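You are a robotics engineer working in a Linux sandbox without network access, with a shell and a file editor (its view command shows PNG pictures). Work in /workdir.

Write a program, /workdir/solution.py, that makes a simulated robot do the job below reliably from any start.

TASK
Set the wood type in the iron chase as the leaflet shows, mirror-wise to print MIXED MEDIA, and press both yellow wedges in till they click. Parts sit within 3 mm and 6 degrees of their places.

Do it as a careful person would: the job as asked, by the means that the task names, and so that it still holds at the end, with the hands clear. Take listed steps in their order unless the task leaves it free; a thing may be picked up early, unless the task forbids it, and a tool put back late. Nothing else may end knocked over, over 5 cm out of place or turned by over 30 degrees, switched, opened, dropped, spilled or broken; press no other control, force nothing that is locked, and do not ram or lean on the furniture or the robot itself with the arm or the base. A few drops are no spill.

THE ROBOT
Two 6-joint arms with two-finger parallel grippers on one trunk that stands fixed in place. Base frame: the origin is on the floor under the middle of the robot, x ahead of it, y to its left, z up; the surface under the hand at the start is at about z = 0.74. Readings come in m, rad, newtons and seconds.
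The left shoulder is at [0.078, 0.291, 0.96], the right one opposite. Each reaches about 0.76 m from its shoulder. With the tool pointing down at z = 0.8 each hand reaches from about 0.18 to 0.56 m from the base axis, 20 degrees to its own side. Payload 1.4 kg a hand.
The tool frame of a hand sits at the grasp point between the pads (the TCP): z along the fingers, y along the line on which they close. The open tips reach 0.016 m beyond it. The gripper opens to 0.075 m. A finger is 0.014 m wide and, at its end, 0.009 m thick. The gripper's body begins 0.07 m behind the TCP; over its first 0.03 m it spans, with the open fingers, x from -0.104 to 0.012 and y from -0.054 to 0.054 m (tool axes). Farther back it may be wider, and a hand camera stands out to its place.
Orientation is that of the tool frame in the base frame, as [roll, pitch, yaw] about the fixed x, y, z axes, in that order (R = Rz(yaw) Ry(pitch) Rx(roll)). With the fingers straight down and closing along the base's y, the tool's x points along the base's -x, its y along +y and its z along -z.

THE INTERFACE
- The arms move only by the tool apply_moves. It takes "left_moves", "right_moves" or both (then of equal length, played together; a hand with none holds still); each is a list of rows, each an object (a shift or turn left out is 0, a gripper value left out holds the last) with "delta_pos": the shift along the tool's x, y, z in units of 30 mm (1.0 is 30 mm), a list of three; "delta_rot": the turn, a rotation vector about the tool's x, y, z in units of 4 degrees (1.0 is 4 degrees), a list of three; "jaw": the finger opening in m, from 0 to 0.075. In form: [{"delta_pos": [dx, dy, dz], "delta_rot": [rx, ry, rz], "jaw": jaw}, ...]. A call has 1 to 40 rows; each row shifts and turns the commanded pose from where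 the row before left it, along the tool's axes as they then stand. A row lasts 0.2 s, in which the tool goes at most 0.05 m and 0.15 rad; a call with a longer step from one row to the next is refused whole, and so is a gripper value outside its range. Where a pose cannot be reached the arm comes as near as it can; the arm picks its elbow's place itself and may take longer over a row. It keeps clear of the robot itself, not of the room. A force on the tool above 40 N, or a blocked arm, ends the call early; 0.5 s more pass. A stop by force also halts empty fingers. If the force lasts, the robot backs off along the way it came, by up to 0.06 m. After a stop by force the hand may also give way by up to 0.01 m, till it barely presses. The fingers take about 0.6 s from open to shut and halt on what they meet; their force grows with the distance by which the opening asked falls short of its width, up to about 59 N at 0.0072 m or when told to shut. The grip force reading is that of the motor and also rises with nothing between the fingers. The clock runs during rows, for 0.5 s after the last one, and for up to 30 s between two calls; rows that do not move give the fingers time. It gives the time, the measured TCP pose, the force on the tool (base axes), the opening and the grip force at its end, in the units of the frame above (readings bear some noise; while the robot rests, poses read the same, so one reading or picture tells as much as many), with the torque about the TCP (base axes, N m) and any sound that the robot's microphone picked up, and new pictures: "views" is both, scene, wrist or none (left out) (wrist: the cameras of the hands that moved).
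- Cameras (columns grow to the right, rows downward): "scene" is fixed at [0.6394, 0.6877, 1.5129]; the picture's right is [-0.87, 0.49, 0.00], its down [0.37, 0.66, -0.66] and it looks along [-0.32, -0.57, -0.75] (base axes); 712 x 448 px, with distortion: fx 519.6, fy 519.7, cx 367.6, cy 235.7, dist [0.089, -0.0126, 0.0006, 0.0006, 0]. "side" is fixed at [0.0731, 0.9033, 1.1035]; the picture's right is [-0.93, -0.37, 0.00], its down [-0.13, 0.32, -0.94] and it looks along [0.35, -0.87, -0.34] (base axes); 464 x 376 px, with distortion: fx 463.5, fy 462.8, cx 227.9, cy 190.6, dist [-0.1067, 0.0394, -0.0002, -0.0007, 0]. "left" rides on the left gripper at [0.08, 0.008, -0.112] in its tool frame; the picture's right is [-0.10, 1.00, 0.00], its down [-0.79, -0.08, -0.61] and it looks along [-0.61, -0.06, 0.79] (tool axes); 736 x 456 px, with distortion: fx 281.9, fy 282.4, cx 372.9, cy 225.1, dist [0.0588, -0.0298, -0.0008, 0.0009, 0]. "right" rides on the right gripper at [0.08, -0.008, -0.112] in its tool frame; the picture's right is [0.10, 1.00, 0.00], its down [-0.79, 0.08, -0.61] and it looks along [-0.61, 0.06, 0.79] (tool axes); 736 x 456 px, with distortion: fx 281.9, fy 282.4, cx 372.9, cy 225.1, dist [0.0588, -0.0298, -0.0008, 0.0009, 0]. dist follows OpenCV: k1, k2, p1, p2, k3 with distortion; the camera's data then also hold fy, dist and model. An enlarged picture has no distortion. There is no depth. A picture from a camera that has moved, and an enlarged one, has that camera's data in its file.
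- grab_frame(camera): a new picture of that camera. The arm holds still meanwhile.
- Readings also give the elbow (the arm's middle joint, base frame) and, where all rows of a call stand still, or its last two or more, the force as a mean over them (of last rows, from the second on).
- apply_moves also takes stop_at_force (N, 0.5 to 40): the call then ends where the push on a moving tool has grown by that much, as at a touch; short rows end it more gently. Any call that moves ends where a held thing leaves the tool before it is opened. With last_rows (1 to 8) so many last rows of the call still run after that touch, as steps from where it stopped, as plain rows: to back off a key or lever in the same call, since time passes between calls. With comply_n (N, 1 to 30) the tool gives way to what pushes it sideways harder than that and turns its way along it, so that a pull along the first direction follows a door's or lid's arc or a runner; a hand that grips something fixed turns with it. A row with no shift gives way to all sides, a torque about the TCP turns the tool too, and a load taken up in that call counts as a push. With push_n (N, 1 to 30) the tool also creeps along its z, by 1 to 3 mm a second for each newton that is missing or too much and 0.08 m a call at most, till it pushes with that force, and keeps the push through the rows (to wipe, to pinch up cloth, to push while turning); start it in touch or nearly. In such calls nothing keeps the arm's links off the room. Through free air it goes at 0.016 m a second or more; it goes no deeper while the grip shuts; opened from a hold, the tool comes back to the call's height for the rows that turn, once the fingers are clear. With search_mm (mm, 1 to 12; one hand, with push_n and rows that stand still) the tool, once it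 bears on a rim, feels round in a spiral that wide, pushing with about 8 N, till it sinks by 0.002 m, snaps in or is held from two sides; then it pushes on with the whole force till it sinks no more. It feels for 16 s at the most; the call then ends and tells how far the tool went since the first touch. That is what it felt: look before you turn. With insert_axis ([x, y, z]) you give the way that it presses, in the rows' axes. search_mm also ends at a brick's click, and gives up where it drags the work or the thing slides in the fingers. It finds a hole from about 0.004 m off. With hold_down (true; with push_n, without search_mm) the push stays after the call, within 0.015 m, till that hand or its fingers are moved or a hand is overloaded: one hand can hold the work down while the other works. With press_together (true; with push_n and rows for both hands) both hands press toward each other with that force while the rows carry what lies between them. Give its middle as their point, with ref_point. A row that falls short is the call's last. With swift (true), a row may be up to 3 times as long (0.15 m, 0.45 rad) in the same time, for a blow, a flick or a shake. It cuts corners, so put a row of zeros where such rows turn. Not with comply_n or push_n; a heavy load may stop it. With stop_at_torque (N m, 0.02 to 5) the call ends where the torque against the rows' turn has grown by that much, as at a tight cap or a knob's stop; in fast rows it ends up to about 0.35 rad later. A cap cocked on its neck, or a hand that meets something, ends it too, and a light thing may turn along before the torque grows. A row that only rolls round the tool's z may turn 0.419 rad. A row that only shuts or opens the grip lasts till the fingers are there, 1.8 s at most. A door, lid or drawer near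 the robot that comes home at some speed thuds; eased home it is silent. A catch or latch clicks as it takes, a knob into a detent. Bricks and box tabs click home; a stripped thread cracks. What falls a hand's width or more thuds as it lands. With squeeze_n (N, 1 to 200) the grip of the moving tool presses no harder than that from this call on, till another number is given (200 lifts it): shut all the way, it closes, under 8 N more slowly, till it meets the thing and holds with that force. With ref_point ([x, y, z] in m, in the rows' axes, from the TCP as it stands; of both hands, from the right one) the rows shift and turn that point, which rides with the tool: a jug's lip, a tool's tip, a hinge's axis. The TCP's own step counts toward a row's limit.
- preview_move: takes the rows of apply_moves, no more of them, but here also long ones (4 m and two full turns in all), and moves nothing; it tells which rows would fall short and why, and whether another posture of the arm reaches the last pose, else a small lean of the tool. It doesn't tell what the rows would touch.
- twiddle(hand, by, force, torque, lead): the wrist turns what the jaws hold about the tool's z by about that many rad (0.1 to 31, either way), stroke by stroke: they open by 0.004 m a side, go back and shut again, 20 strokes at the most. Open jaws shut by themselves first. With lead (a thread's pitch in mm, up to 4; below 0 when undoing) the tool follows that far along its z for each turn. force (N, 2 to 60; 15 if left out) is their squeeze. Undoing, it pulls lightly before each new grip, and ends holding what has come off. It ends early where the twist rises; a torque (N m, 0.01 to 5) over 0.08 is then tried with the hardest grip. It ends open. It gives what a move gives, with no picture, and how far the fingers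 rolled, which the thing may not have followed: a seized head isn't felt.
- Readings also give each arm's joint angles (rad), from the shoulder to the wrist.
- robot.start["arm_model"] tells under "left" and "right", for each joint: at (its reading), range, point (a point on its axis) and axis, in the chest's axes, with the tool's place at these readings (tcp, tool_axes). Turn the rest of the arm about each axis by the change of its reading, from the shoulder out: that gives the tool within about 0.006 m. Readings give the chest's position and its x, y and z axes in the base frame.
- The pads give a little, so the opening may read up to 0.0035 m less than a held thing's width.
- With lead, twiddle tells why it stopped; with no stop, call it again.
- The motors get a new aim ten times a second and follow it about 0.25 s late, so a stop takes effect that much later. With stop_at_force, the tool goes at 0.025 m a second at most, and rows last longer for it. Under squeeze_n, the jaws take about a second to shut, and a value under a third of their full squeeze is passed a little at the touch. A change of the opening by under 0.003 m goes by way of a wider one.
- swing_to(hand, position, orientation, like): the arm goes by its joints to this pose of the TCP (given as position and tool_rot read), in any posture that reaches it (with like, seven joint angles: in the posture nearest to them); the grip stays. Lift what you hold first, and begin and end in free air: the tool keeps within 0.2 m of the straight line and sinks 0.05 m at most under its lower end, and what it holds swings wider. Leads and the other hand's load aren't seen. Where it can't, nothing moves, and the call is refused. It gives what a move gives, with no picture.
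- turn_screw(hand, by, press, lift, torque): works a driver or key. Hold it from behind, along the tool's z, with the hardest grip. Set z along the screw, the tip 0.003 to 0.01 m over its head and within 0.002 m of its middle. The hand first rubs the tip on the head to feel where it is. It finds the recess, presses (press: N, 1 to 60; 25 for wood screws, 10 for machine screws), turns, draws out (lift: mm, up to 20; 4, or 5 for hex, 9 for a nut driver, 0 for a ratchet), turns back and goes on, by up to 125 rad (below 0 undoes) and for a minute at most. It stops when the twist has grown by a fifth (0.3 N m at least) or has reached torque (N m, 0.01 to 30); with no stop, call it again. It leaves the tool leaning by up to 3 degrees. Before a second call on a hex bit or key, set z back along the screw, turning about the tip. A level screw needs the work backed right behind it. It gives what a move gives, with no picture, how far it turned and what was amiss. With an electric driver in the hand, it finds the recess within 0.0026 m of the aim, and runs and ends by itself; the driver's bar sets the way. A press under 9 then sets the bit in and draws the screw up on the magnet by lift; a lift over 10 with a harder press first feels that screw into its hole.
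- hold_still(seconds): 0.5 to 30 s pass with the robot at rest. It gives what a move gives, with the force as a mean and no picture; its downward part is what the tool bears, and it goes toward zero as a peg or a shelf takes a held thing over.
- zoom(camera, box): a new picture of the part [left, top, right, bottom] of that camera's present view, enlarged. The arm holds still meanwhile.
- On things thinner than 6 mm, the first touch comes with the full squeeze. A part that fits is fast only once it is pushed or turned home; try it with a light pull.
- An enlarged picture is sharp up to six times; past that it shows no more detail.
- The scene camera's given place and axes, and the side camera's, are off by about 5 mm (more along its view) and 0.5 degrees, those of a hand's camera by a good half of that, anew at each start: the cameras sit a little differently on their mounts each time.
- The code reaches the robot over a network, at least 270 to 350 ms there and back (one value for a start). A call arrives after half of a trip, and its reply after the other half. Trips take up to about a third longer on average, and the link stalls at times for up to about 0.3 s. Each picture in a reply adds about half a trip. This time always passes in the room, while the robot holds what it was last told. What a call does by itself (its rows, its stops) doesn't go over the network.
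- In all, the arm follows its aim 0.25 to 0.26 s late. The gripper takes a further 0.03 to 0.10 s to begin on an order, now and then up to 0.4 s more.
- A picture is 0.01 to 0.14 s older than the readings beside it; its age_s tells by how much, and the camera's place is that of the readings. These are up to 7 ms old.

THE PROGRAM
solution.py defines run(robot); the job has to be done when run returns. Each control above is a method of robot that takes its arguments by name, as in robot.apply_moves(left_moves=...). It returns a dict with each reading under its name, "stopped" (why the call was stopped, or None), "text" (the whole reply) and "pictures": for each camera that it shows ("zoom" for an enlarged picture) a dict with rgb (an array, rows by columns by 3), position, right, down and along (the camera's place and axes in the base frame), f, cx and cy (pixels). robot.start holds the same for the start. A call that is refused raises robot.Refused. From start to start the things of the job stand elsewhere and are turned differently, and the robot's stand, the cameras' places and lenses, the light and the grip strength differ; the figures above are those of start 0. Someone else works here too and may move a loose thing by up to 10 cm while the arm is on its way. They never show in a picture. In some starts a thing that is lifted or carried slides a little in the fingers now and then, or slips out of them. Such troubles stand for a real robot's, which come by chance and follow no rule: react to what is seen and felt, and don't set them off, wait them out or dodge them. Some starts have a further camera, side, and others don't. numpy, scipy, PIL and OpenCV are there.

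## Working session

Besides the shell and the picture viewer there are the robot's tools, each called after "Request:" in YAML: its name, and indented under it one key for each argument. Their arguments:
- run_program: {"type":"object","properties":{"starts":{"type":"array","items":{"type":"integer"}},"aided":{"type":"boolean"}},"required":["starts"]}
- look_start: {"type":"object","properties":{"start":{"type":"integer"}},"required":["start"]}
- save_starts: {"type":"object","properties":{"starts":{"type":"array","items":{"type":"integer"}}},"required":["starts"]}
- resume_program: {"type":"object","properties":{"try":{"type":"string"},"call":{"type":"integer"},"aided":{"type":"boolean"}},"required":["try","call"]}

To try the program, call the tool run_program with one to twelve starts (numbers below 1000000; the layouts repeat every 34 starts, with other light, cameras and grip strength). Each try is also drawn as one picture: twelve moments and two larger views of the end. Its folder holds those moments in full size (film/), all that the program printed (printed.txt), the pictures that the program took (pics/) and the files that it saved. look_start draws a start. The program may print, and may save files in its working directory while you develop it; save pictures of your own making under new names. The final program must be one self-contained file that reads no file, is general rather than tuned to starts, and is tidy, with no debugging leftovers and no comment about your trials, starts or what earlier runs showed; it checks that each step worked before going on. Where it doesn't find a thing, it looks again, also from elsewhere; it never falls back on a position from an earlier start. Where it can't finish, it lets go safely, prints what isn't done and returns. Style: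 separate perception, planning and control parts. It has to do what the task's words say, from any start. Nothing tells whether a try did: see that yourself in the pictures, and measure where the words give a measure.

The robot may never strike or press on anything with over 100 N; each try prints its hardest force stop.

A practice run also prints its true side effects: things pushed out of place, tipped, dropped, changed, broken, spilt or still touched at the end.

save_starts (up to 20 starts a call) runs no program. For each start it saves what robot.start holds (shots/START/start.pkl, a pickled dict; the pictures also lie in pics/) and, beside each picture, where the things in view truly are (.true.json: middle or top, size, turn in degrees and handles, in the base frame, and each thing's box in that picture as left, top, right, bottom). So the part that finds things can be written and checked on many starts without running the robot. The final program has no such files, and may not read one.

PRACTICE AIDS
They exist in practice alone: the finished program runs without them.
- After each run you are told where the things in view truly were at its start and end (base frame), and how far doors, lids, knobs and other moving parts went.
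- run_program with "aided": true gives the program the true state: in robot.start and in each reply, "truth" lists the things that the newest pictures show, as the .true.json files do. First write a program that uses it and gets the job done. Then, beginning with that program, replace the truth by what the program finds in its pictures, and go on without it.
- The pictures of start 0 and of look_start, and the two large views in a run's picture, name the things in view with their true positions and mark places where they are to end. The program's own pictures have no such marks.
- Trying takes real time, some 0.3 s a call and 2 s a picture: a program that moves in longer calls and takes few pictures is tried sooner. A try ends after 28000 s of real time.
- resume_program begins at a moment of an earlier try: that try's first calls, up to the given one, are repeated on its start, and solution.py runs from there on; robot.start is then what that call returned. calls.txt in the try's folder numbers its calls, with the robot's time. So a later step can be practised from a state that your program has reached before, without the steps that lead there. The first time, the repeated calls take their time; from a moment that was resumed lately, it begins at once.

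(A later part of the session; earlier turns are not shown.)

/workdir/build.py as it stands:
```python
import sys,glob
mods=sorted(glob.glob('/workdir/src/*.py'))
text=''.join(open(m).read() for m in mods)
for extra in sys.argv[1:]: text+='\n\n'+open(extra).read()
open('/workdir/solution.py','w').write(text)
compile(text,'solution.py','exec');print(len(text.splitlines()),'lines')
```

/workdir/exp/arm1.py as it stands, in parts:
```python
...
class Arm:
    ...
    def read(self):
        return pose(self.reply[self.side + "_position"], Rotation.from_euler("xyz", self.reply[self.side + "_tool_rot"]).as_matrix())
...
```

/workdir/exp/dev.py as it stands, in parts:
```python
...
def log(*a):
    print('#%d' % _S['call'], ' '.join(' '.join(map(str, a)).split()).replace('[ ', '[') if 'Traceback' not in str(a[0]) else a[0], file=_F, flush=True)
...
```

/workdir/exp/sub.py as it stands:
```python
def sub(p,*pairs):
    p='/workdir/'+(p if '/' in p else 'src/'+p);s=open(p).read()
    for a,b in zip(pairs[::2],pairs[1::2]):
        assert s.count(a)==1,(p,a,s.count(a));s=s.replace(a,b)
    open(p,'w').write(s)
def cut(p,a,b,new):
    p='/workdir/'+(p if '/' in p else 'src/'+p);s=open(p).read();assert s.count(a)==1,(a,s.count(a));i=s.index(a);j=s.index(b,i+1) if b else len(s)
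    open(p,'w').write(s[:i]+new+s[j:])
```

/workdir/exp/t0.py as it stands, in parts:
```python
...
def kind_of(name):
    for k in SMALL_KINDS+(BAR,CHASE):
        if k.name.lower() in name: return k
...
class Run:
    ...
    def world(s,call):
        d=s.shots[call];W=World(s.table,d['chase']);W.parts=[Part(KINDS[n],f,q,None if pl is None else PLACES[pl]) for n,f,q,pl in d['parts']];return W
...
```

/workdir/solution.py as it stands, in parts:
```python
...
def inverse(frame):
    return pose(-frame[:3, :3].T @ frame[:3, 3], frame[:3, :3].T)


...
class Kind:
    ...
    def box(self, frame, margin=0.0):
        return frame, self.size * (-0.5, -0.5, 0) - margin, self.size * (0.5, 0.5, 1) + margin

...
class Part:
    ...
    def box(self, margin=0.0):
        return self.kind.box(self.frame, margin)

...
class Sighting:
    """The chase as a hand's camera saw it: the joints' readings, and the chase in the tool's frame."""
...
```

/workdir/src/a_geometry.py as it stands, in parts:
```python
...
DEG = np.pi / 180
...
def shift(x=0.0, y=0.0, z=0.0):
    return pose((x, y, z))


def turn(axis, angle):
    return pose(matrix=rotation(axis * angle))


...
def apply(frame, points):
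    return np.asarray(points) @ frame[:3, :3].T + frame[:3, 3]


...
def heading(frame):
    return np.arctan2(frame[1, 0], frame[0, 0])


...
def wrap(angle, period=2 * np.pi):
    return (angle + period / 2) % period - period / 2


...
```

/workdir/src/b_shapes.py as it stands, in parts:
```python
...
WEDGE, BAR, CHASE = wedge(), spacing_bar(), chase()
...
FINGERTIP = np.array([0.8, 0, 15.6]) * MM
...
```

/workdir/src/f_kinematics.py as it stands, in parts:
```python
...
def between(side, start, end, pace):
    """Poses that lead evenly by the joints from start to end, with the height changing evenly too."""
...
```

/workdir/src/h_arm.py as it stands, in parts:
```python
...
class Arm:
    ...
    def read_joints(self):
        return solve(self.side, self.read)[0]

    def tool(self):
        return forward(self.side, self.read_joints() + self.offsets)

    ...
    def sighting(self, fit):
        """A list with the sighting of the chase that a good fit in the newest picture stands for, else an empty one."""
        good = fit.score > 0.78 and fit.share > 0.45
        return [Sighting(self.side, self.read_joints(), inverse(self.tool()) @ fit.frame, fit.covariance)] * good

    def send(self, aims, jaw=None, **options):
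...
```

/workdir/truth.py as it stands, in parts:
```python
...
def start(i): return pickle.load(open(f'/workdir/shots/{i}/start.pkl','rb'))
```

Request:
run_program:
  starts: [0,3,9]
  aided: true

```text
start 0: the program ran to its end; ended at 9 s after 6 calls; force stops 0; side effects: none; picture: runs/013_start0/film.png
truly, at the start (base frame, m): iron chase middle [0.386, 0.06, 0.754], turned -84.0 degrees; letter m block middle [0.368, 0.458, 0.755], turned -37.0 degrees; letter i block middle [0.256, -0.009, 0.752], turned 72.0 degrees; letter x block middle [0.349, 0.359, 0.758], turned -149.0 degrees; letter e block middle [0.34, -0.17, 0.758], turned -106.0 degrees; letter d block middle [0.267, 0.359, 0.755], turned 93.0 degrees; red diamond block middle [0.326, -0.253, 0.758], turned 75.0 degrees; blue star block middle [0.4, -0.32, 0.758], turned 39.0 degrees; letter m block middle [0.276, 0.228, 0.757], turned -39.0 degrees; letter e block middle [0.533, -0.123, 0.758], turned -31.0 degrees; letter d block middle [0.554, 0.283, 0.758], turned -19.0 degrees; letter i block middle [0.468, -0.251, 0.758], turned -148.0 degrees; letter a block middle [0.48, 0.419, 0.758], turned -44.0 degrees; spacing bar middle [0.54, -0.001, 0.752], turned -61.0 degrees; yellow wedge middle [0.557, 0.207, 0.756], turned 40.0 degrees; yellow wedge middle [0.516, -0.241, 0.756], turned 146.0 degrees
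truly, at the end (base frame, m): iron chase middle [0.386, 0.06, 0.754], turned -84.0 degrees; letter m block middle [0.368, 0.458, 0.755], turned -37.0 degrees; letter i block middle [0.256, -0.009, 0.752], turned 72.0 degrees; letter x block middle [0.349, 0.359, 0.758], turned -149.0 degrees; letter e block middle [0.34, -0.17, 0.758], turned -106.0 degrees; letter d block middle [0.267, 0.359, 0.755], turned 93.0 degrees; red diamond block middle [0.326, -0.253, 0.758], turned 75.0 degrees; blue star block middle [0.4, -0.32, 0.758], turned 39.0 degrees; letter m block middle [0.276, 0.228, 0.757], turned -39.0 degrees; letter e block middle [0.533, -0.123, 0.758], turned -31.0 degrees; letter d block middle [0.554, 0.283, 0.758], turned -19.0 degrees; letter i block middle [0.468, -0.251, 0.758], turned -148.0 degrees; letter a block middle [0.48, 0.419, 0.758], turned -44.0 degrees; spacing bar middle [0.54, -0.001, 0.752], turned -61.0 degrees; yellow wedge middle [0.557, 0.207, 0.756], turned 40.0 degrees; yellow wedge middle [0.516, -0.241, 0.756], turned 146.0 degrees
CRASH  in sighting
    return [Sighting(self.side, self.read_joints(), inverse(self.tool()) @ fit.frame, fit.covariance)] * good
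           ~~~~~~~~~~~~~~~~~~~~~~~~~~~~~~~~~~~~~~~~~~~~~~~~~~~~~~~~~~~~~~~~~~~~~~~~~~~~~~~~~~~~~~~~~~~~^~~~~~
TypeError: can't multiply sequence by non-int of type 'numpy.bool'

start 3: the program ran to its end; ended at 7 s after 6 calls; force stops 0; side effects: none; picture: runs/013_start3/film.png
truly, at the start (base frame, m): iron chase middle [0.291, -0.005, 0.754], turned 74.0 degrees; letter m block middle [0.332, 0.255, 0.758], turned 169.0 degrees; letter i block middle [0.42, 0.009, 0.758], turned 6.0 degrees; letter x block middle [0.516, 0.137, 0.758], turned -115.0 degrees; letter e block middle [0.301, -0.171, 0.758], turned 142.0 degrees; letter d block middle [0.394, 0.371, 0.758], turned 119.0 degrees; red diamond block middle [0.499, -0.132, 0.758], turned 49.0 degrees; blue star block middle [0.232, -0.315, 0.758], turned -48.0 degrees; letter m block middle [0.22, 0.253, 0.757], turned 108.0 degrees; letter e block middle [0.449, -0.298, 0.758], turned -145.0 degrees; letter d block middle [0.279, 0.327, 0.758], turned -42.0 degrees; letter i block middle [0.237, -0.241, 0.758], turned -95.0 degrees; letter a block middle [0.421, 0.124, 0.758], turned -98.0 degrees; spacing bar middle [0.468, 0.004, 0.752], turned -89.0 degrees; yellow wedge middle [0.508, 0.191, 0.756], turned 76.0 degrees; yellow wedge middle [0.336, -0.342, 0.756], turned 22.0 degrees
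truly, at the end (base frame, m): iron chase middle [0.291, -0.005, 0.754], turned 74.0 degrees; letter m block middle [0.332, 0.255, 0.758], turned 169.0 degrees; letter i block middle [0.42, 0.009, 0.758], turned 6.0 degrees; letter x block middle [0.516, 0.137, 0.758], turned -115.0 degrees; letter e block middle [0.301, -0.171, 0.758], turned 142.0 degrees; letter d block middle [0.394, 0.371, 0.758], turned 119.0 degrees; red diamond block middle [0.499, -0.132, 0.758], turned 49.0 degrees; blue star block middle [0.232, -0.315, 0.758], turned -48.0 degrees; letter m block middle [0.22, 0.253, 0.757], turned 108.0 degrees; letter e block middle [0.449, -0.298, 0.758], turned -145.0 degrees; letter d block middle [0.279, 0.327, 0.758], turned -42.0 degrees; letter i block middle [0.237, -0.241, 0.758], turned -95.0 degrees; letter a block middle [0.421, 0.124, 0.758], turned -98.0 degrees; spacing bar middle [0.468, 0.004, 0.752], turned -89.0 degrees; yellow wedge middle [0.508, 0.191, 0.756], turned 76.0 degrees; yellow wedge middle [0.336, -0.342, 0.756], turned 22.0 degrees
CRASH  in sighting
    return [Sighting(self.side, self.read_joints(), inverse(self.tool()) @ fit.frame, fit.covariance)] * good
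           ~~~~~~~~~~~~~~~~~~~~~~~~~~~~~~~~~~~~~~~~~~~~~~~~~~~~~~~~~~~~~~~~~~~~~~~~~~~~~~~~~~~~~~~~~~~~^~~~~~
TypeError: can't multiply sequence by non-int of type 'numpy.bool'

start 9: the program ran to its end; ended at 9 s after 6 calls; force stops 0; side effects: none; picture: runs/013_start9/film.png
truly, at the start (base frame, m): iron chase middle [0.332, -0.05, 0.754], turned -90.0 degrees; letter m block middle [0.212, 0.201, 0.755], turned 93.0 degrees; letter i block middle [0.393, -0.251, 0.758], turned 22.0 degrees; letter x block middle [0.35, 0.18, 0.758], turned -33.0 degrees; letter e block middle [0.222, -0.269, 0.756], turned 33.0 degrees; letter d block middle [0.299, 0.254, 0.758], turned 4.0 degrees; red diamond block middle [0.499, -0.356, 0.758], turned -27.0 degrees; blue star block middle [0.29, -0.453, 0.756], turned -43.0 degrees; letter m block middle [0.234, 0.101, 0.758], turned -178.0 degrees; letter e block middle [0.236, -0.349, 0.758], turned -52.0 degrees; letter d block middle [0.27, 0.171, 0.758], turned -105.0 degrees; letter i block middle [0.209, -0.188, 0.752], turned -67.0 degrees; letter a block middle [0.506, 0.12, 0.758], turned -122.0 degrees; spacing bar middle [0.467, -0.013, 0.752], turned -83.0 degrees; yellow wedge middle [0.504, 0.238, 0.756], turned -167.0 degrees; yellow wedge middle [0.487, -0.251, 0.756], turned 97.0 degrees
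truly, at the end (base frame, m): iron chase middle [0.332, -0.05, 0.754], turned -90.0 degrees; letter m block middle [0.212, 0.201, 0.755], turned 93.0 degrees; letter i block middle [0.393, -0.251, 0.758], turned 22.0 degrees; letter x block middle [0.35, 0.18, 0.758], turned -33.0 degrees; letter e block middle [0.222, -0.269, 0.756], turned 33.0 degrees; letter d block middle [0.299, 0.254, 0.758], turned 4.0 degrees; red diamond block middle [0.499, -0.356, 0.758], turned -27.0 degrees; blue star block middle [0.29, -0.453, 0.756], turned -43.0 degrees; letter m block middle [0.234, 0.101, 0.758], turned -178.0 degrees; letter e block middle [0.236, -0.349, 0.758], turned -52.0 degrees; letter d block middle [0.27, 0.171, 0.758], turned -105.0 degrees; letter i block middle [0.209, -0.188, 0.752], turned -67.0 degrees; letter a block middle [0.506, 0.12, 0.758], turned -122.0 degrees; spacing bar middle [0.467, -0.013, 0.752], turned -83.0 degrees; yellow wedge middle [0.504, 0.238, 0.756], turned -167.0 degrees; yellow wedge middle [0.487, -0.251, 0.756], turned 97.0 degrees
CRASH  in sighting
    return [Sighting(self.side, self.read_joints(), inverse(self.tool()) @ fit.frame, fit.covariance)] * good
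           ~~~~~~~~~~~~~~~~~~~~~~~~~~~~~~~~~~~~~~~~~~~~~~~~~~~~~~~~~~~~~~~~~~~~~~~~~~~~~~~~~~~~~~~~~~~~^~~~~~
TypeError: can't multiply sequence by non-int of type 'numpy.bool'
```

```bash
cd /workdir; python3 - <<'E'
exec(open('/workdir/exp/sub.py').read())
sub('h_arm.py','''        good = fit.score > 0.78 and fit.share > 0.45
        return [Sighting(self.side, self.read_joints(), inverse(self.tool()) @ fit.frame, fit.covariance)] * good
''','''        if fit.score < 0.78 or fit.share < 0.45:
            return []
        return [Sighting(self.side, self.read_joints(), inverse(self.tool()) @ fit.frame, fit.covariance)]
''')
E
cat > exp/replay.py <<'E'
# smoke test: ideal arm, pictures are the nearest recorded ones of an earlier run
import sys,glob,json,os,runpy,pickle,numpy as np,time
from PIL import Image
from scipy.spatial.transform import Rotation
sys.path.insert(0,'/workdir');import truth
d=glob.glob('/workdir/runs/'+sys.argv[1])[0];st=int(d.split('start')[-1]);limit=int(sys.argv[2])
fs=sorted([g for g in glob.glob(d+'/pics/*.png') if '/000_' not in g],key=lambda g:int(g.split('/')[-1].split('_')[0]))
shots=pickle.load(open(d+'/shots.pkl','rb'))['shots'];recs=[(f,json.load(open(f[:-4]+'.json')),s) for f,s in zip(fs,shots)]
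class R:
    Refused=RuntimeError
    def __init__(s):
        s.start=truth.start(st);s.state={k:v for k,v in s.start.items() if k!='pictures'};s.n=0;s.T={}
        for d in('left','right'):
            T=np.eye(4);T[:3,3]=s.start[d+'_position'];T[:3,:3]=Rotation.from_euler('xyz',s.start[d+'_tool_rot']).as_matrix();s.T[d]=T
    def apply_moves(s,**k):
        s.n+=1
        if s.n>limit: print('limit reached, cpu %.0f'%time.process_time());sys.stdout.flush();os._exit(0)
        for d in s.T:
            for r in k.get(d+'_moves',[]):
                D=np.eye(4);D[:3,3]=np.array(r['delta_pos'])*.03;D[:3,:3]=Rotation.from_rotvec(np.radians(4*np.array(r['delta_rot']))).as_matrix();s.T[d]=s.T[d]@D
                if 'jaw' in r:
                    j=r['jaw'];s.state[d+'_finger_gap']=j+.008 if 0<j<s.state[d+'_finger_gap'] and len(k[d+'_moves'])==3 else j
            s.state[d+'_position']=s.T[d][:3,3];s.state[d+'_tool_rot']=Rotation.from_matrix(s.T[d][:3,:3]).as_euler('xyz')
        return dict(s.state)
    def pic(s,side,cx):
        f,J,_=min((r for r in recs if r[2]['side']==side),key=lambda r:np.linalg.norm(r[2]['tool']-s.T[side])*.1+np.linalg.norm(r[2]['tool'][:3,3]-s.T[side][:3,3])+abs(r[2]['gap']-s.state[side+'_finger_gap'])+(('dist' in r[1])!=(cx is None))+(0 if cx is None else abs(r[1]['cx']-cx)*1e-4))
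        return dict(J,rgb=np.array(Image.open(f).convert('RGB')))
    def grab_frame(s,camera): return {'pictures':{camera:s.pic(camera,None)}}
    def zoom(s,camera,box): return {'pictures':{'zoom':s.pic(camera,(373-box[0])*736/(box[2]-box[0]))}}
os.chdir('/tmp');runpy.run_path('/workdir/solution.py')['run'](R());print('replay ended')
E
export OMP_NUM_THREADS=1 OPENBLAS_NUM_THREADS=1; python3 build.py exp/dev.py; python3 exp/replay.py 012_start0 60; grep -E "calibrate|plan_move|is_seated|!!" /tmp/log.txt | cut -c1-150
```

```text
1916 lines
Setback: the letter X does not sit right.
limit reached, cpu 52
#20 calibrate -> 3 sightings [2. -0.3 0. 2.5 -1.2 1. ] [0.7 -1. 0.3 -0.8 0.5 -0.9] (381.1 65.5 745.9 | 0.0 -0.0 y-82.6)
#25 calibrate -> 6 sightings [2.9 -0.2 0. 2.4 -1.1 0.8] [0.9 0.6 -1.2 -0.7 0.6 -0.5] (384.6 71.2 745.4 | 0.0 -0.0 y-81.9)
#43 plan_move -> letter M left cost 0.0 pitch +5 tool(x[-1. 0. -0.1] y[0. 1. 0.]) open 56 (352.4 472.0 746.2 | -6.1 -4.6 y-34.7) DIRECT
#60 is_seated -> True h 1.0 letter M inchase(75.7 29.5 5.8 | -0.1 0.4 y0.0) place [76.4 30.1]
#60 plan_move -> letter I right cost 0.4 pitch +10 tool(x[-1. 0. -0.2] y[0. 1. 0.]) open 56 (261.9 -5.5 741.6 | -4.6 -0.5 y75.0) DIRECT
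#81 is_seated -> True h 0.7 letter I inchase(48.8 29.9 5.6 | 0.1 0.7 y179.6) place [49.9 30.1]
#81 plan_move -> letter X left cost 0.1 pitch +5 tool(x[-1. 0. -0.1] y[0. 1. 0.]) open 56 (337.9 371.7 746.0 | -0.1 -0.4 y32.8) DIRECT
#98 !! Setback the letter X does not sit right
```

Request:
run_program:
  starts: [0,3,9]
  aided: true

```text
start 0: the program ran to its end; ended at 501 s after 234 calls; force stops 0; side effects: wt reglet is still touched; picture: runs/014_start0/film.png
truly, at the start (base frame, m): iron chase middle [0.386, 0.06, 0.754], turned -84.0 degrees; letter m block middle [0.368, 0.458, 0.755], turned -37.0 degrees; letter i block middle [0.256, -0.009, 0.752], turned 72.0 degrees; letter x block middle [0.349, 0.359, 0.758], turned -149.0 degrees; letter e block middle [0.34, -0.17, 0.758], turned -106.0 degrees; letter d block middle [0.267, 0.359, 0.755], turned 93.0 degrees; red diamond block middle [0.326, -0.253, 0.758], turned 75.0 degrees; blue star block middle [0.4, -0.32, 0.758], turned 39.0 degrees; letter m block middle [0.276, 0.228, 0.757], turned -39.0 degrees; letter e block middle [0.533, -0.123, 0.758], turned -31.0 degrees; letter d block middle [0.554, 0.283, 0.758], turned -19.0 degrees; letter i block middle [0.468, -0.251, 0.758], turned -148.0 degrees; letter a block middle [0.48, 0.419, 0.758], turned -44.0 degrees; spacing bar middle [0.54, -0.001, 0.752], turned -61.0 degrees; yellow wedge middle [0.557, 0.207, 0.756], turned 40.0 degrees; yellow wedge middle [0.516, -0.241, 0.756], turned 146.0 degrees
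truly, at the end (base frame, m): iron chase middle [0.386, 0.06, 0.754], turned -84.0 degrees; letter m block middle [0.368, -0.015, 0.763], turned -93.0 degrees; letter i block middle [0.419, 0.015, 0.763], turned 92.0 degrees; letter x block middle [0.416, 0.039, 0.763], turned 94.0 degrees; letter e block middle [0.415, 0.066, 0.763], turned -86.0 degrees; letter d block middle [0.267, 0.359, 0.755], turned 93.0 degrees; red diamond block middle [0.404, 0.127, 0.763], turned 98.0 degrees; blue star block middle [0.4, -0.32, 0.758], turned 39.0 degrees; letter m block middle [0.275, 0.228, 0.756], turned -38.0 degrees; letter e block middle [0.533, -0.123, 0.758], turned -31.0 degrees; letter d block middle [0.412, 0.093, 0.763], turned -86.0 degrees; letter i block middle [0.468, -0.251, 0.758], turned -148.0 degrees; letter a block middle [0.48, 0.419, 0.758], turned -44.0 degrees; spacing bar middle [0.422, 0.099, 0.799], turned -80.0 degrees; yellow wedge middle [0.557, 0.207, 0.756], turned 40.0 degrees; yellow wedge middle [0.516, -0.241, 0.756], turned 146.0 degrees
Setback: the spacing bar does not go in.
Setback: the arm does not get where it should.
Setback: the arm does not get where it should.
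Setback: the arm does not get where it should.
Setback: the arm does not get where it should.
Setback: the arm does not get where it should.
Not done: the spacing bar cannot be set.
CRASH ~^^^^^
  File "solution.py", line 1532, in park
    self.travel(arm, survey_pose(arm.side, 0))
    ~~~~~~~~~~~^^^^^^^^^^^^^^^^^^^^^^^^^^^^^^^
  File "solution.py", line 1544, in travel
    raise Setback("the arm does not get where it should")
<run_path>.Setback: the arm does not get where it should

start 3: the program ran to its end; ended at 773 s after 364 calls; force stops 0; side effects: none; picture: runs/014_start3/film.png
truly, at the start (base frame, m): iron chase middle [0.291, -0.005, 0.754], turned 74.0 degrees; letter m block middle [0.332, 0.255, 0.758], turned 169.0 degrees; letter i block middle [0.42, 0.009, 0.758], turned 6.0 degrees; letter x block middle [0.516, 0.137, 0.758], turned -115.0 degrees; letter e block middle [0.301, -0.171, 0.758], turned 142.0 degrees; letter d block middle [0.394, 0.371, 0.758], turned 119.0 degrees; red diamond block middle [0.499, -0.132, 0.758], turned 49.0 degrees; blue star block middle [0.232, -0.315, 0.758], turned -48.0 degrees; letter m block middle [0.22, 0.253, 0.757], turned 108.0 degrees; letter e block middle [0.449, -0.298, 0.758], turned -145.0 degrees; letter d block middle [0.279, 0.327, 0.758], turned -42.0 degrees; letter i block middle [0.237, -0.241, 0.758], turned -95.0 degrees; letter a block middle [0.421, 0.124, 0.758], turned -98.0 degrees; spacing bar middle [0.468, 0.004, 0.752], turned -89.0 degrees; yellow wedge middle [0.508, 0.191, 0.756], turned 76.0 degrees; yellow wedge middle [0.336, -0.342, 0.756], turned 22.0 degrees
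truly, at the end (base frame, m): iron chase middle [0.291, -0.004, 0.754], turned 74.0 degrees; letter m block middle [0.284, 0.076, 0.763], turned 74.0 degrees; letter i block middle [0.276, 0.051, 0.763], turned -106.0 degrees; letter x block middle [0.27, 0.028, 0.763], turned -106.0 degrees; letter e block middle [0.262, 0.002, 0.763], turned 74.0 degrees; letter d block middle [0.255, -0.024, 0.763], turned 74.0 degrees; red diamond block middle [0.246, -0.054, 0.763], turned 74.0 degrees; blue star block middle [0.341, 0.063, 0.763], turned 74.0 degrees; letter m block middle [0.332, 0.03, 0.763], turned 74.0 degrees; letter e block middle [0.323, 0.001, 0.763], turned 74.0 degrees; letter d block middle [0.316, -0.026, 0.763], turned 74.0 degrees; letter i block middle [0.309, -0.049, 0.763], turned -106.0 degrees; letter a block middle [0.301, -0.075, 0.763], turned 73.0 degrees; spacing bar middle [0.291, -0.004, 0.757], turned -106.0 degrees; yellow wedge middle [0.508, 0.191, 0.756], turned 76.0 degrees; yellow wedge middle [0.336, -0.342, 0.756], turned 22.0 degrees
Setback: the letter A does not sit right.
Not done: the letter A is out of reach.

start 9: the program ran to its end; ended at 1234 s after 598 calls; force stops 0; side effects: none; picture: runs/014_start9/film.png
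truly, at the start (base frame, m): iron chase middle [0.332, -0.05, 0.754], turned -90.0 degrees; letter m block middle [0.212, 0.201, 0.755], turned 93.0 degrees; letter i block middle [0.393, -0.251, 0.758], turned 22.0 degrees; letter x block middle [0.35, 0.18, 0.758], turned -33.0 degrees; letter e block middle [0.222, -0.269, 0.756], turned 33.0 degrees; letter d block middle [0.299, 0.254, 0.758], turned 4.0 degrees; red diamond block middle [0.499, -0.356, 0.758], turned -27.0 degrees; blue star block middle [0.29, -0.453, 0.756], turned -43.0 degrees; letter m block middle [0.234, 0.101, 0.758], turned -178.0 degrees; letter e block middle [0.236, -0.349, 0.758], turned -52.0 degrees; letter d block middle [0.27, 0.171, 0.758], turned -105.0 degrees; letter i block middle [0.209, -0.188, 0.752], turned -67.0 degrees; letter a block middle [0.506, 0.12, 0.758], turned -122.0 degrees; spacing bar middle [0.467, -0.013, 0.752], turned -83.0 degrees; yellow wedge middle [0.504, 0.238, 0.756], turned -167.0 degrees; yellow wedge middle [0.487, -0.251, 0.756], turned 97.0 degrees
truly, at the end (base frame, m): iron chase middle [0.333, -0.051, 0.754], turned -90.0 degrees; letter m block middle [0.303, -0.096, 0.763], turned -90.0 degrees; letter i block middle [0.363, -0.1, 0.763], turned 90.0 degrees; letter x block middle [0.363, -0.077, 0.763], turned -90.0 degrees; letter e block middle [0.303, -0.065, 0.763], turned -90.0 degrees; letter d block middle [0.304, -0.039, 0.763], turned -90.0 degrees; red diamond block middle [0.363, 0.009, 0.763], turned 90.0 degrees; blue star block middle [0.303, -0.129, 0.763], turned 90.0 degrees; letter m block middle [0.363, -0.127, 0.763], turned -90.0 degrees; letter e block middle [0.363, -0.049, 0.763], turned -90.0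 degrees; letter d block middle [0.363, -0.022, 0.763], turned -90.0 degrees; letter i block middle [0.304, -0.016, 0.763], turned -90.0 degrees; letter a block middle [0.304, 0.009, 0.763], turned -90.0 degrees; spacing bar middle [0.333, -0.051, 0.757], turned -90.0 degrees; yellow wedge middle [0.374, 0.091, 0.756], turned 179.0 degrees; yellow wedge middle [0.362, 0.035, 0.762], turned -90.0 degrees
Setback: the letter E does not sit right.
Setback: the letter I does not go in.
Setback: the yellow wedge does not sit right.
Setback: the yellow wedge does not go in.
Setback: the yellow wedge lies otherwise than thought.
Setback: the yellow wedge lies otherwise than thought.
Setback: the fingers have missed the yellow wedge.
Setback: the fingers have missed the yellow wedge.
Not done: the yellow wedge cannot be set.
```

```bash
cd /workdir; cat > exp/lg.sh <<'E'
#!/bin/bash
# lg.sh run from to [exclude-regex]
awk -v a=$2 -v b=$3 '{n=substr($1,2)+0} n>=a && n<=b' runs/$1/log.txt | grep -vE "${4:-^ZZZ}" | sed -E 's/tool\(x.*\) open/open/; s/track_chase/tc/; s/inchase//; s/change //; s/score //; s/share //; s/ -> / /; s/letter //; s/yellow //; s/spacing //; s/measure/ms/; s/-0\.0/0/g; s/\. /  /g; s/ +/ /g' | cut -c1-${W:-170}
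E
chmod +x exp/lg.sh; grep -nE "====|!!" runs/014_start0/log.txt | sed -n 6,9p; exp/lg.sh 014_start0 168 225 "SET|fit_chase|settle"
```

```text
283:#132 advance ==== 5 red diamond cpu 92
320:#149 advance ==== 6 spacing bar cpu 96
381:#183 !! Setback the spacing bar does not go in
392:#190 advance ==== 6 spacing bar cpu 103
#168 move l 2 gap 16.6 F [2.3, -2.6, -0.7]
#169 move l 2 gap 16.6 F [1.9, -2.4, 1.8]
#170 move l 18 gap 16.6 F [0.6, -0.7, 8.7]
#171 fit_held 0.90 0.54 [0.8 -0.7 8.1 0.2 -8.7 -0.7]
#171 tc True [-1.5 0.2 -1.6 -0.1 0.1 0.2] bar (10.8 -15.9 20.4 | 0.3 -9.8 y-1.1) TRUE(9.4 -16.1 20.5 | tilt 10 y-1)
#172 move l 5 gap 16.6 F [-2.2, 2.1, 0.5]
#172 line_up
#173 fit_held 0.98 0.54 [-0 0 -0 -0.1 0 -0 ]
#173 tc True [1.7 -1.6 0.9 -0 -0.1 -0.4] bar (-9.9 -16.9 37.7 | -0.2 3.8 y0.1) TRUE(-8.8 -17.2 37.5 | tilt 4 y-0)
#174 move l 2 gap 16.6 F [-1.5, 1.7, 0.3]
#175 move l 2 gap 16.6 F [0.0, 0.8, -1.5]
#176 move l 19 gap 16.6 F [0.7, -2.2, 9.3]
#177 fit_held 0.80 0.53 [1 -0.2 7.1 0 -8.3 -0 ]
#177 tc True [-1.4 1.5 -0.7 -0 -0.1 0.3] bar (10.2 -14.7 18.6 | 0.4 -8.6 y-0.4) TRUE(9.6 -14.1 20.5 | tilt 10 y-0)
#178 move l 5 gap 16.6 F [-0.2, -0.2, -0.5]
#178 line_up
#179 fit_held 0.86 0.53 [-0.2 0 0.5 -0.2 -0.1 -0 ]
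#179 tc True [0.8 -2 1.1 0.1 0.1 -0.4] bar (-8.9 -14.6 39.3 | -0.3 3.8 y0.4) TRUE(-7.5 -14.3 40.5 | tilt 3 y1)
#180 move l 2 gap 16.6 F [0.0, -0.9, -0.9]
#181 move l 18 gap 16.6 F [1.7, -2.6, 7.5]
#182 fit_held 0.85 0.41 [3.5 -0 8.1 0.2 -7.9 -0 ]
#182 tc True [-0.6 1.6 -1 0.2 -0.1 0.3] bar (11.7 -14.2 19.3 | 0.7 -8.2 y-0.4) TRUE(8.6 -14.0 19.5 | tilt 10 y-0)
#183 move l 5 gap 16.6 F [-0.5, 2.3, -0.3]
#183 !! Setback the bar does not go in
#183 put_down
#183 route vias 1
#184 move l 7 gap 16.6 F [-6.3, 3.3, -0.2]
#185 fit_held 0.85 0.42 [-0.2 0.1 -0.1 0.1 0 0.1]
#186 move l 5 gap 16.6 F [1.8, -0.6, 1.2]
#187 move l 5 gap 16.6 F [-0.9, -0.9, 2.7]
#187 let_go
#188 move l 3 gap 31.8 F [2.3, -1.8, -0.4]
#189 move l 4 gap 31.8 F [5.9, -2.9, -2.4]
#190 ms bar 0.95 1.00 [-3 -0.5 2.1 -0.3 1 0.1]
#190 advance ==== 6 bar cpu 103
#190 plan_move bar left cost 0.2 pitch +10 open 34 (495.0 68.3 747.3 | -0.2 0.9 y-77.7) DIRECT
#190 take bar
#191 move l 4 gap 33.7 F [1.9, 0.0, -0.4]
#192 ms bar 0.99 0.86 [0.9 -0.3 0.3 0.1 -1.5 -0.2]
#193 move l 4 gap 33.7 F [0.6, 0.3, 2.0]
#194 ms bar 0.99 0.86 [-2.5 1.4 -1.6 0.1 -0.2 0.3]
#195 move l 5 gap 33.7 F [-0.8, 1.5, 0.7]
#196 move l 2 gap 33.7 F [1.7, -2.2, 0.2]
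#197 move l 2 gap 33.7 F [-0.8, -0.4, -0.7]
#198 move l 3 gap 16.9 F [0.6, 0.2, 0.0]
#199 move l 5 gap 16.9 F [-0.4, 1.1, -1.6]
#200 fit_held 0.96 0.52 [1 0 0.4 -0 -0.1 0.1]
#200 set_in (1.4 1.1 5.0 | 0.0 0 y0.0)
#201 move l 5 gap 16.9 F [3.5, -3.2, -1.4]
#201 line_up
#202 fit_held 0.99 0.52 [0.5 0 -0.1 0 0 0 ]
#202 tc True [1.1 -0.5 1.8 0 0 -0.3] bar (-9.0 -14.6 48.4 | -0.1 3.6 y0.5) TRUE(-6.5 -14.4 47.5 | tilt 4 y-0)
#203 move l 2 gap 16.9 F [0.6, -1.2, 1.2]
#204 move l 18 gap 16.9 F [1.7, -2.7, 10.2]
#205 fit_held 0.98 0.55 [3.4 -0.1 0.6 -0.1 -8.8 -0 ]
#205 tc True [-0.8 0.5 -2.3 0.1 -0.1 0.3] bar (15.1 -9.4 20.9 | 1.3 -9.8 y-0.3) TRUE(14.1 -9.5 20.5 | tilt 10 y-0)
#206 move l 5 gap 16.9 F [-2.1, 3.2, 0.6]
#206 line_up
#207 fit_held 0.98 0.55 [-0.2 0 0.2 0 0 -0 ]
#207 tc True [-0.2 -2.2 1.8 -0.2 0.3 -0.3] bar (-7.6 -14.9 38.1 | 0.0 3.4 y0.2) TRUE(-7.6 -15.3 37.5 | tilt 3 y-0)
#208 move l 2 gap 16.9 F [-2.5, 3.4, 0.1]
#209 move l 17 gap 16.9 F [1.2, -3.7, 9.6]
#210 fit_held 0.94 0.51 [-4.1 0 -1.3 0.2 -8.2 -0.6]
#210 tc True [-0.1 2.3 -1.8 0.1 -0.4 0.3] bar (-0.8 -14.0 17.9 | 0.9 -7.6 y-0.7) TRUE(3.5 -14.4 19.5 | tilt 9 y-1)
#211 move l 4 gap 16.9 F [-3.6, 4.0, -0.1]
#211 line_up
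#212 fit_held 0.94 0.50 [-0.8 0 0.3 -0 -0.2 -0 ]
#212 tc True [-0.8 -2.8 2.2 -0.2 0.4 -0.3] bar (-7.5 -13.3 38.9 | 0.0 3.2 y0.3) TRUE(-1.4 -12.9 39.5 | tilt 2 y-0)
#213 move l 2 gap 16.9 F [-2.1, 4.5, 0.3]
#214 move l 17 gap 16.9 F [3.1, -5.2, 8.7]
#215 fit_held 0.84 0.45 [-1.7 0.1 -1.2 0.2 -8.8 0.2]
#215 tc True [0.3 2.5 -2 0.1 -0.4 0.3] bar (1.5 -14.2 18.0 | 1.1 -7.7 y-0.4) TRUE(8.6 -14.0 20.5 | tilt 9 y-0)
#216 move l 4 gap 16.9 F [-4.1, 5.9, 0.0]
#216 !! Setback the bar does not go in
#216 put_down
#217 move l 4 gap 16.9 F [-4.6, 3.7, -1.2]
#218 move l 2 gap 16.9 F [-2.0, 2.7, -2.3] left hand out of reach, approached as far as the arm can: row 2 (row 2: joint 4 at its end (1 is at the shoulder); short by 0.0
#219 move l 2 gap 16.9 F [-0.8, 2.1, -2.1] left hand out of reach, approached as far as the arm can: row 1 (row 1: joint 4 at its end (1 is at the shoulder); short by 0.0
#219 !! Setback the arm does not get where it should
#219 advance ==== 6 bar cpu 109
#219 plan_move bar right cost 0.4 pitch +5 open 34 (372.6 67.9 762.0 | 1.2 -8.3 y-82.3) DIRECT
#219 take bar
#219 route vias 1
#220 move l 19 gap 16.9 F [3.9, -2.0, -2.0] left hand out of reach, approached as far as the arm can: row 1 (row 1: joint 4 at its end (1 is at the shoulder); short by 0.
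#220 route vias 1
#221 move l 19 gap 16.9 F [4.0, -3.5, -1.7] left hand out of reach, approached as far as the arm can: row 1 (row 1: joint 4 at its end (1 is at the shoulder); short by 0.
#221 route vias 1
#222 move l 19 gap 16.9 F [4.2, -4.1, -2.0] left hand out of reach, approached as far as the arm can: row 1 (row 1: joint 4 at its end (1 is at the shoulder); short by 0.
#222 !! Setback the arm does not get where it should
#222 advance ==== 6 bar cpu 110
#222 plan_move bar right cost 0.4 pitch +5 open 34 (372.6 67.9 762.0 | 1.2 -8.3 y-82.3) DIRECT
#222 take bar
#223 move l 15 gap 16.9 F [4.3, -3.8, -2.2] left hand out of reach, approached as far as the arm can: row 1 (row 1: joint 4 at its end (1 is at the shoulder); short by 0.
#224 move l 15 gap 16.9 F [-3.3, 2.1, -1.7] left hand out of reach, approached as far as the arm can: row 1 (row 1: joint 4 at its end (1 is at the shoulder); short by 0.
#225 move l 15 gap 16.9 F [2.8, -1.5, -1.2] left hand out of reach, approached as far as the arm can: row 1 (row 1: joint 4 at its end (1 is at the shoulder); short by 0.
#225 !! Setback the arm does not get where it should
#225 advance ==== 6 bar cpu 112
#225 plan_move bar right cost 0.4 pitch +5 open 34 (372.6 67.9 762.0 | 1.2 -8.3 y-82.3) DIRECT
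#225 take bar
#225 route vias 1
```

```bash
cd /workdir; cat > exp/moved.py <<'E'
# when did things move (truth), in the chase's frame
exec(open('/workdir/exp/t0.py').read())
R=Run(sys.argv[1]);lo,hi=map(int,sys.argv[2:4]);seen=[];C=None
for c,d in R.shots.items():
    for t in d['truth']:
        if t['name']=='iron chase': C=shift(*t['centre'])@turn(Z,t['yaw']*DEG)@shift(z=-.008)
    out=[]
    for t in d['truth']:
        if not kind_of(t['name']) or C is None: continue
        k=np.r_[t['centre'],t['yaw']/1500,t['tilt']/1500]
        if not any(n==t['name'] and np.abs(k-q).max()<.0016 for n,q in seen):
            seen.append((t['name'],k));p=apply(inverse(C),t['centre'])*1e3
            out.append('%s(%.0f %.0f %.0f y%.0f t%d)'%(t['name'].split()[1],*p,wrap(t['yaw']*DEG-heading(C))/DEG,t['tilt']))
    if out and lo<=c<=hi: print(c,' '.join(out))
E
python3 exp/moved.py 014_start0 50 172; grep -E "is_seated" runs/014_start0/log.txt | cut -c1-140
```

```text
52 m(-397 23 54 y48 t9)
54 m(67 22 55 y0 t1)
58 m(76 30 19 y0 t2)
61 m(75 27 17 y1 t0)
70 i(55 -137 50 y156 t0)
72 i(40 24 59 y-179 t2)
75 i(49 30 19 y-180 t1)
78 i(49 30 17 y-180 t0)
87 x(-300 -6 57 y-65 t0)
89 x(18 23 58 y-180 t0)
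94 x(26 29 19 y-180 t2)
97 x(25 29 17 y-180 t0)
106 e(224 -70 56 y-22 t0)
108 e(-8 24 57 y0 t1)
112 e(-3 29 19 y1 t1)
115 e(-3 29 17 y1 t0)
124 d(-204 190 53 y65 t0)
126 d(-35 26 55 y0 t1)
129 e(-1 29 17 y0 t0) d(-28 30 19 y0 t2)
132 d(-29 30 17 y0 t0)
141 diamond(305 -94 57 y159 t0)
143 diamond(-66 24 58 y-179 t0)
146 diamond(-65 27 19 y-178 t4)
149 diamond(-65 25 17 y-178 t0)
160 bar(76 145 46 y23 t0)
162 m(64 -28 17 y-6 t0) i(48 28 17 y176 t0) e(-3 29 17 y-2 t0) bar(-6 -5 50 y1 t10)
166 bar(-8 -20 44 y-1 t4)
171 m(73 -27 17 y-9 t0) bar(9 -16 27 y-1 t10)
#61 is_seated -> True h 1.3 letter M inchase(74.5 27.2 6.0 | -0.2 0.8 y0.5) TRUE(75.3 27.3 5.5 | tilt 0 y1) place [76.4 30.1]
#78 is_seated -> True h 1.3 letter I inchase(50.0 29.6 6.1 | 0.2 0.4 y179.8) TRUE(49.4 30.0 5.5 | tilt 0 y-180) place [49.9 30.1]
#97 is_seated -> True h 1.0 letter X inchase(24.8 28.2 5.7 | -0.2 0.6 y0.1) TRUE(25.1 28.5 5.5 | tilt 0 y-180) place [26.4 30.1]
#115 is_seated -> True h 0.6 letter E inchase(-3.0 29.5 5.5 | -0.0 0.2 y0.5) TRUE(-2.9 29.5 5.5 | tilt 0 y1) place [-1.1 30.1]
#132 is_seated -> True h 0.8 letter D inchase(-28.7 29.6 5.7 | -0.2 -0.3 y0.2) TRUE(-29.0 30.2 5.5 | tilt 0 y-0) place [-27.6 30.1]
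#149 is_seated -> True h 2.6 red diamond inchase(-62.2 25.0 7.2 | 0.1 1.3 y-178.2) TRUE(-64.8 24.9 5.5 | tilt 0 y-178) place [-58.6 30.1]
```

```bash
cd /workdir; exp/lg.sh 014_start0 149 166 "SET|fit_chase" | tail -28; cat > /tmp/a.py <<'E'
exec(open('/workdir/exp/t0.py').read())
R=Run('014_start0');a=R.shots[160];b=R.shots[162];W=R.world(162);bar=[p for p in W.parts if p.kind is BAR][0]
hold=inverse(a['tool'])@bar.frame
for t in between('left',a['tool'],b['tool'],.036):
    f=inverse(W.chase)@t@hold;print(apply(f,[(-.093,0,0),(.093,0,0)]).ravel()*1e3)
E
python3 /tmp/a.py
```

```text
#149 is_seated True h 2.6 red diamond (-62.2 25.0 7.2 | 0.1 1.3 y-178.2) TRUE(-64.8 24.9 5.5 | tilt 0 y-178) place [-58.6 30.1]
#149 advance ==== 6 bar cpu 96
#149 plan_move bar left cost 0.7 pitch +15 open 34 (544.5 14.1 740.4 | 1.1 0 y-59.1) DIRECT
#149 take bar
#150 move r 20 gap 53.7 F [3.9, -1.0, 1.8]
#151 move l 15 gap 33.5 F [-2.6, 2.1, 0.4]
#152 ms bar 0.98 1.00 [-1.4 -1.6 5.6 -0.6 -0.4 -0.2]
#153 move l 4 gap 33.5 F [0.6, -1.2, 1.5]
#153 settle True [-0 -0.1 0.7 0 0.1 -0 ]
#154 ms bar 0.96 1.00 [-0.7 1.3 -0.4 -0.1 -0 0.2]
#155 move l 5 gap 33.5 F [-3.0, 1.0, 1.2]
#156 move l 2 gap 33.5 F [-6.3, 2.3, 1.7]
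#157 move l 2 gap 33.5 F [-3.4, 1.4, 0.7]
#157 settle True [-0.2 -0.6 -0.7 -0.2 -0 0 ]
#158 move l 3 gap 16.6 F [0.1, -0.6, 0.3]
#159 move l 5 gap 16.6 F [-1.2, 0.3, -1.9]
#160 fit_held 0.81 0.51 [1.3 0 0.4 -0.2 0.1 0.1]
#160 set_in (1.4 1.1 5.0 | 0.0 0 y0.0)
#161 move l 6 gap 16.6 F [4.6, -1.9, 0.2]
#161 line_up
#162 fit_held 0.92 0.54 [1.1 0.8 -9.5 0 6 0.9]
#162 tc True [2.7 -2.7 -0.4 -0.3 -0.7 0.4] bar (-7.5 -5.6 44.3 | 1.4 9.8 y1.2) TRUE(-5.6 -5.4 43.5 | tilt 10 y1)
#163 move l 3 gap 16.6 F [3.0, -1.4, -0.9]
#164 move l 2 gap 16.6 F [-1.4, -0.7, 0.4]
#165 move l 2 gap 16.6 F [-0.8, 0.5, -1.1]
#165 settle False [-3.5 0.7 -1.2 0.3 0.6 -0.3]
#166 fit_held 0.96 0.53 [0.2 -0.1 -0.1 0.2 -0.1 -0.1]
#166 tc True [-0.9 1.2 0.2 -0 0 0.3] bar (-8.9 -20.5 37.4 | -0.3 4.2 y-0.7) TRUE(-8.2 -20.3 37.5 | tilt 4 y-1)
[-24.6  89.7  43.2 151.3 150.1  41.7]
[-39.8  68.3  47.  140.4 114.4  43.2]
[-57.3  44.3  50.8 125.9  75.8  44.8]
[-77.   18.1  54.6 108.1  34.8  46.5]
[-98.7 -10.   58.3  87.   -8.2  48.3]
```

```bash
cd /workdir; cat > exp/slides.py <<'E'
import re,sys,numpy as np
for r in sys.argv[1:]:
    out=[];name=ctx=''
    for l in open(f'/workdir/runs/{r}/log.txt'):
        w=l.split()
        if len(w)>1 and w[1]=='take': name=w[-1]
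        if len(w)>1 and w[1] in('take','line_up','put_down'): ctx=w[1][0]
        if ' fit_held ' in l:
            v=np.array(l.split('[')[1].split(']')[0].split(),float);sc=float(w[4])
            if np.abs(v).max()>1.8 or sc<.7: out.append('%s %s %s %.2f %s'%(w[0],name,ctx,sc,v.round().astype(int).tolist()))
            ctx='i' if ctx=='l' else ctx
    print(r,' | '.join(out).replace(', ',' '))
E
python3 exp/slides.py 012_start0 014_start3 014_start9; cat > /tmp/a.py <<'E'
exec(open('/workdir/exp/t0.py').read())
for r,c in (('014_start0',160),('012_start0',174)):
    R=Run(r);W=R.world(c);bar=[p for p in W.parts if p.kind is BAR][0];prev=[k for k in R.shots if k<c][-1];print(apply(inverse(bar.frame)@R.shots[prev]['tool'],FINGERTIP)*1e3)
E
python3 /tmp/a.py
```

```text
[-50.8  -0.7  21.6]
[-25.7  -0.    4. ]Traceback (most recent call last):
  File "/workdir/exp/slides.py", line 9, in <module>
    v=np.array(l.split('[')[1].split(']')[0].split(),float);sc=float(w[4])
                                                               ~~~~~^^^^^^
ValueError: could not convert string to float: 'score'
```

```bash
cd /workdir; sed -i 's/sc=float(w\[4\])/sc=float(w[w.index("score")+1])/; s/w=l.split()/w=l[l.find("#"):].split()/' exp/slides.py; python3 exp/slides.py 012_start0 014_start3 014_start9; grep -E "plan_move -> spacing" runs/01[24]*/log.txt | cut -c1-120 | head -5
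```

```text
012_start0 #159 diamond i 0.81 [-4 0 2 0 1 0] | #174 bar l 0.98 [0 0 -2 0 2 0] | #355 E p 0.94 [-1 0 -4 0 1 0]
014_start3 #69 X t 0.89 [2 0 0 0 0 0] | #86 E t 0.87 [-3 0 0 0 1 0] | #236 E t 0.92 [3 0 0 0 0 0] | #253 D t 0.84 [0 -1 3 0 -1 0] | #329 A t 0.94 [2 0 1 0 0 0]
014_start9 #122 E l 0.93 [0 0 -2 0 0 0] | #158 diamond t 0.89 [-3 0 3 0 0 0] | #255 E t 0.83 [-2 0 0 0 3 0] | #323 I t 0.76 [0 -2 0 -4 1 0] | #396 A i 0.80 [1 0 -3 0 -3 0] | #414 wedge i 0.64 [-18 2 -8 1 30 0] | #451 wedge t 0.60 [4 0 -3 0 -18 0] | #453 wedge l 0.49 [-1 0 6 0 5 0] | #456 wedge i 0.76 [-3 0 5 0 21 0] | #458 wedge l 0.00 [0 0 0 0 -3 0] | #461 wedge i 0.00 [0 0 0 0 -3 0] | #463 wedge l 0.30 [-11 4 -7 0 21 0] | #465 wedge i 0.00 [0 0 1 0 -3 0] | #468 wedge p 0.00 [0 0 -2 0 0 0]
runs/012_start0/log.txt: 338.7 #162   plan_move -> spacing bar left cost 0.5 pitch +20 tool(x[-0.9  0.  -0.3] y[0. 1. 0.
runs/014_start0/log.txt:#149 plan_move -> spacing bar left cost 0.7 pitch +15 tool(x[-1. 0. -0.3] y[0. 1. 0.]) open 34 (
runs/014_start0/log.txt:#190 plan_move -> spacing bar left cost 0.2 pitch +10 tool(x[-1. 0. -0.2] y[0. 1. 0.]) open 34 (
runs/014_start0/log.txt:#219 plan_move -> spacing bar right cost 0.4 pitch +5 tool(x[1. -0. -0.1] y[-0. -1. 0.]) open 34
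runs/014_start0/log.txt:#222 plan_move -> spacing bar right cost 0.4 pitch +5 tool(x[1. -0. -0.1] y[-0. -1. 0.]) open 34
```

```bash
cd /workdir; grep -hE "is_seated" runs/014_start3/log.txt runs/014_start9/log.txt | sed -E 's/is_seated -> //; s/inchase//; s/letter //; s/ \| [^)]*\) TRUE/) T/; s/ +/ /g' | cut -c1-110; exp/lg.sh 014_start3 330 345 "SET|fit_chase" | tail -14
```

```text
#45 True h 1.2 M (76.3 28.0 5.9) T(75.2 27.8 5.5 | tilt 0 y0) place [76.4 30.1]
#61 True h 1.4 I (47.8 28.3 6.1) T(49.0 28.6 5.5 | tilt 0 y-179) place [49.9 30.1]
#77 True h 0.9 X (25.1 29.3 5.7) T(25.9 29.3 5.5 | tilt 0 y-180) place [26.4 30.1]
#94 True h 1.1 E (-2.0 28.6 6.0) T(-2.0 28.6 5.5 | tilt 0 y0) place [-1.1 30.1]
#111 True h 0.8 D (-28.9 28.8 5.6) T(-28.2 29.4 5.5 | tilt 0 y0) place [-27.6 30.1]
#129 True h 2.5 red diamond (-61.0 28.7 7.4) T(-59.2 28.8 5.5 | tilt 0 y0) place [-58.6 30.1]
#149 True h 1.2 spacing bar (0.6 -13.9 4.5) T(0.7 -13.3 4.5 | tilt 0 y-180) place [1.4 1.1]
#158 True h 0.6 spacing bar (-0.9 2.8 5.3) T(-0.3 1.0 4.5 | tilt 0 y-180) place [1.4 1.1]
#177 True h 4.1 blue star (75.3 -29.5 8.7) T(77.2 -29.9 5.5 | tilt 0 y0) place [78.9 -27.9]
#209 True h 0.6 M (44.4 -29.8 5.4) T(44.9 -29.8 5.5 | tilt 0 y0) place [45.4 -27.9]
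#245 True h 0.6 E (14.0 -29.5 5.4) T(14.6 -29.1 5.5 | tilt 0 y0) place [14.9 -27.9]
#278 True h 0.7 D (-14.4 -29.8 5.5) T(-14.3 -30.1 5.5 | tilt 0 y0) place [-11.6 -27.9]
#295 True h 0.7 I (-38.0 -29.3 5.4) T(-38.3 -29.7 5.5 | tilt 0 y-180) place [-34.1 -27.9]
#337 False h 1.0 A (-65.9 -29.4 5.7) T(-65.5 -29.2 5.5 | tilt 0 y-1) place [-59.1 -27.9]
#63 True h 1.0 M (71.9 24.9 5.4) T(72.0 25.0 5.5 | tilt 0 y2) place [76.4 30.1]
#79 True h 1.1 I (47.6 27.8 6.1) T(48.0 28.0 5.5 | tilt 0 y-179) place [49.9 30.1]
#96 True h 0.8 X (24.6 27.6 5.6) T(25.0 28.0 5.5 | tilt 0 y1) place [26.4 30.1]
#130 True h 0.6 E (-2.4 29.4 5.5) T(-2.0 30.0 5.5 | tilt 0 y0) place [-1.1 30.1]
#148 True h 0.9 D (-28.9 28.6 5.7) T(-29.0 29.0 5.5 | tilt 0 y0) place [-27.6 30.1]
#167 True h 3.1 red diamond (-59.9 28.7 7.7) T(-60.0 29.0 5.5 | tilt 0 y-179) place [-58.6 30.1]
#185 True h 0.6 spacing bar (0.5 -13.5 5.1) T(1.0 -13.0 4.5 | tilt 0 y0) place [1.4 1.1]
#195 True h -0.0 spacing bar (0.9 1.5 4.9) T(1.0 1.0 4.5 | tilt 0 y0) place [1.4 1.1]
#212 True h 3.4 blue star (79.3 -29.5 8.3) T(78.0 -29.0 5.5 | tilt 0 y180) place [78.9 -27.9]
#245 True h 1.2 M (44.2 -29.3 6.1) T(45.0 -29.0 5.5 | tilt 0 y0) place [45.4 -27.9]
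#278 False h 0.2 E (7.7 -29.6 5.1) T(9.0 -30.0 5.5 | tilt 0 y0) place [14.9 -27.9]
#294 True h 0.1 E (13.1 -28.5 4.9) T(13.0 -29.0 5.5 | tilt 0 y0) place [14.9 -27.9]
#314 True h 1.4 D (-13.3 -28.7 6.2) T(-13.0 -29.0 5.5 | tilt 0 y0) place [-11.6 -27.9]
#380 True h 1.2 I (-38.9 -29.5 6.1) T(-39.0 -30.0 5.5 | tilt 0 y0) place [-34.1 -27.9]
#399 True h 0.9 A (-60.7 -29.1 5.8) T(-60.0 -30.0 5.5 | tilt 0 y0) place [-59.1 -27.9]
#337 advance ==== 12 A cpu 130
#337 search
#337 look_at [308.2 -69.1]
#338 move l 19 gap 54.0 F [3.2, 1.6, 1.2]
#339 move r 12 gap 74.4 F [-0.7, -1.7, 1.0]
#340 ms A 0.87 0.97 [4.2 -1.4 -6 -0.6 -2.8 -0.1]
#340 look_at [282.7 14.5]
#341 move r 12 gap 74.4 F [-1.3, 1.6, -2.9]
#342 move l 14 gap 74.5 F [-2.1, 3.4, -0.1]
#343 ms A 0.79 0.59 [-3.9 -3.3 1.3 -1.1 4.7 0.3]
#343 look_at [472.7 18.4]
#344 move l 6 gap 74.5 F [-6.8, 4.6, -1.4]
#345 ms wedge 0.83 0.86 [8.9 -1.3 3.9 -0 -2.1 -0.7]
#345 look_at [476.8 -181.6]
```

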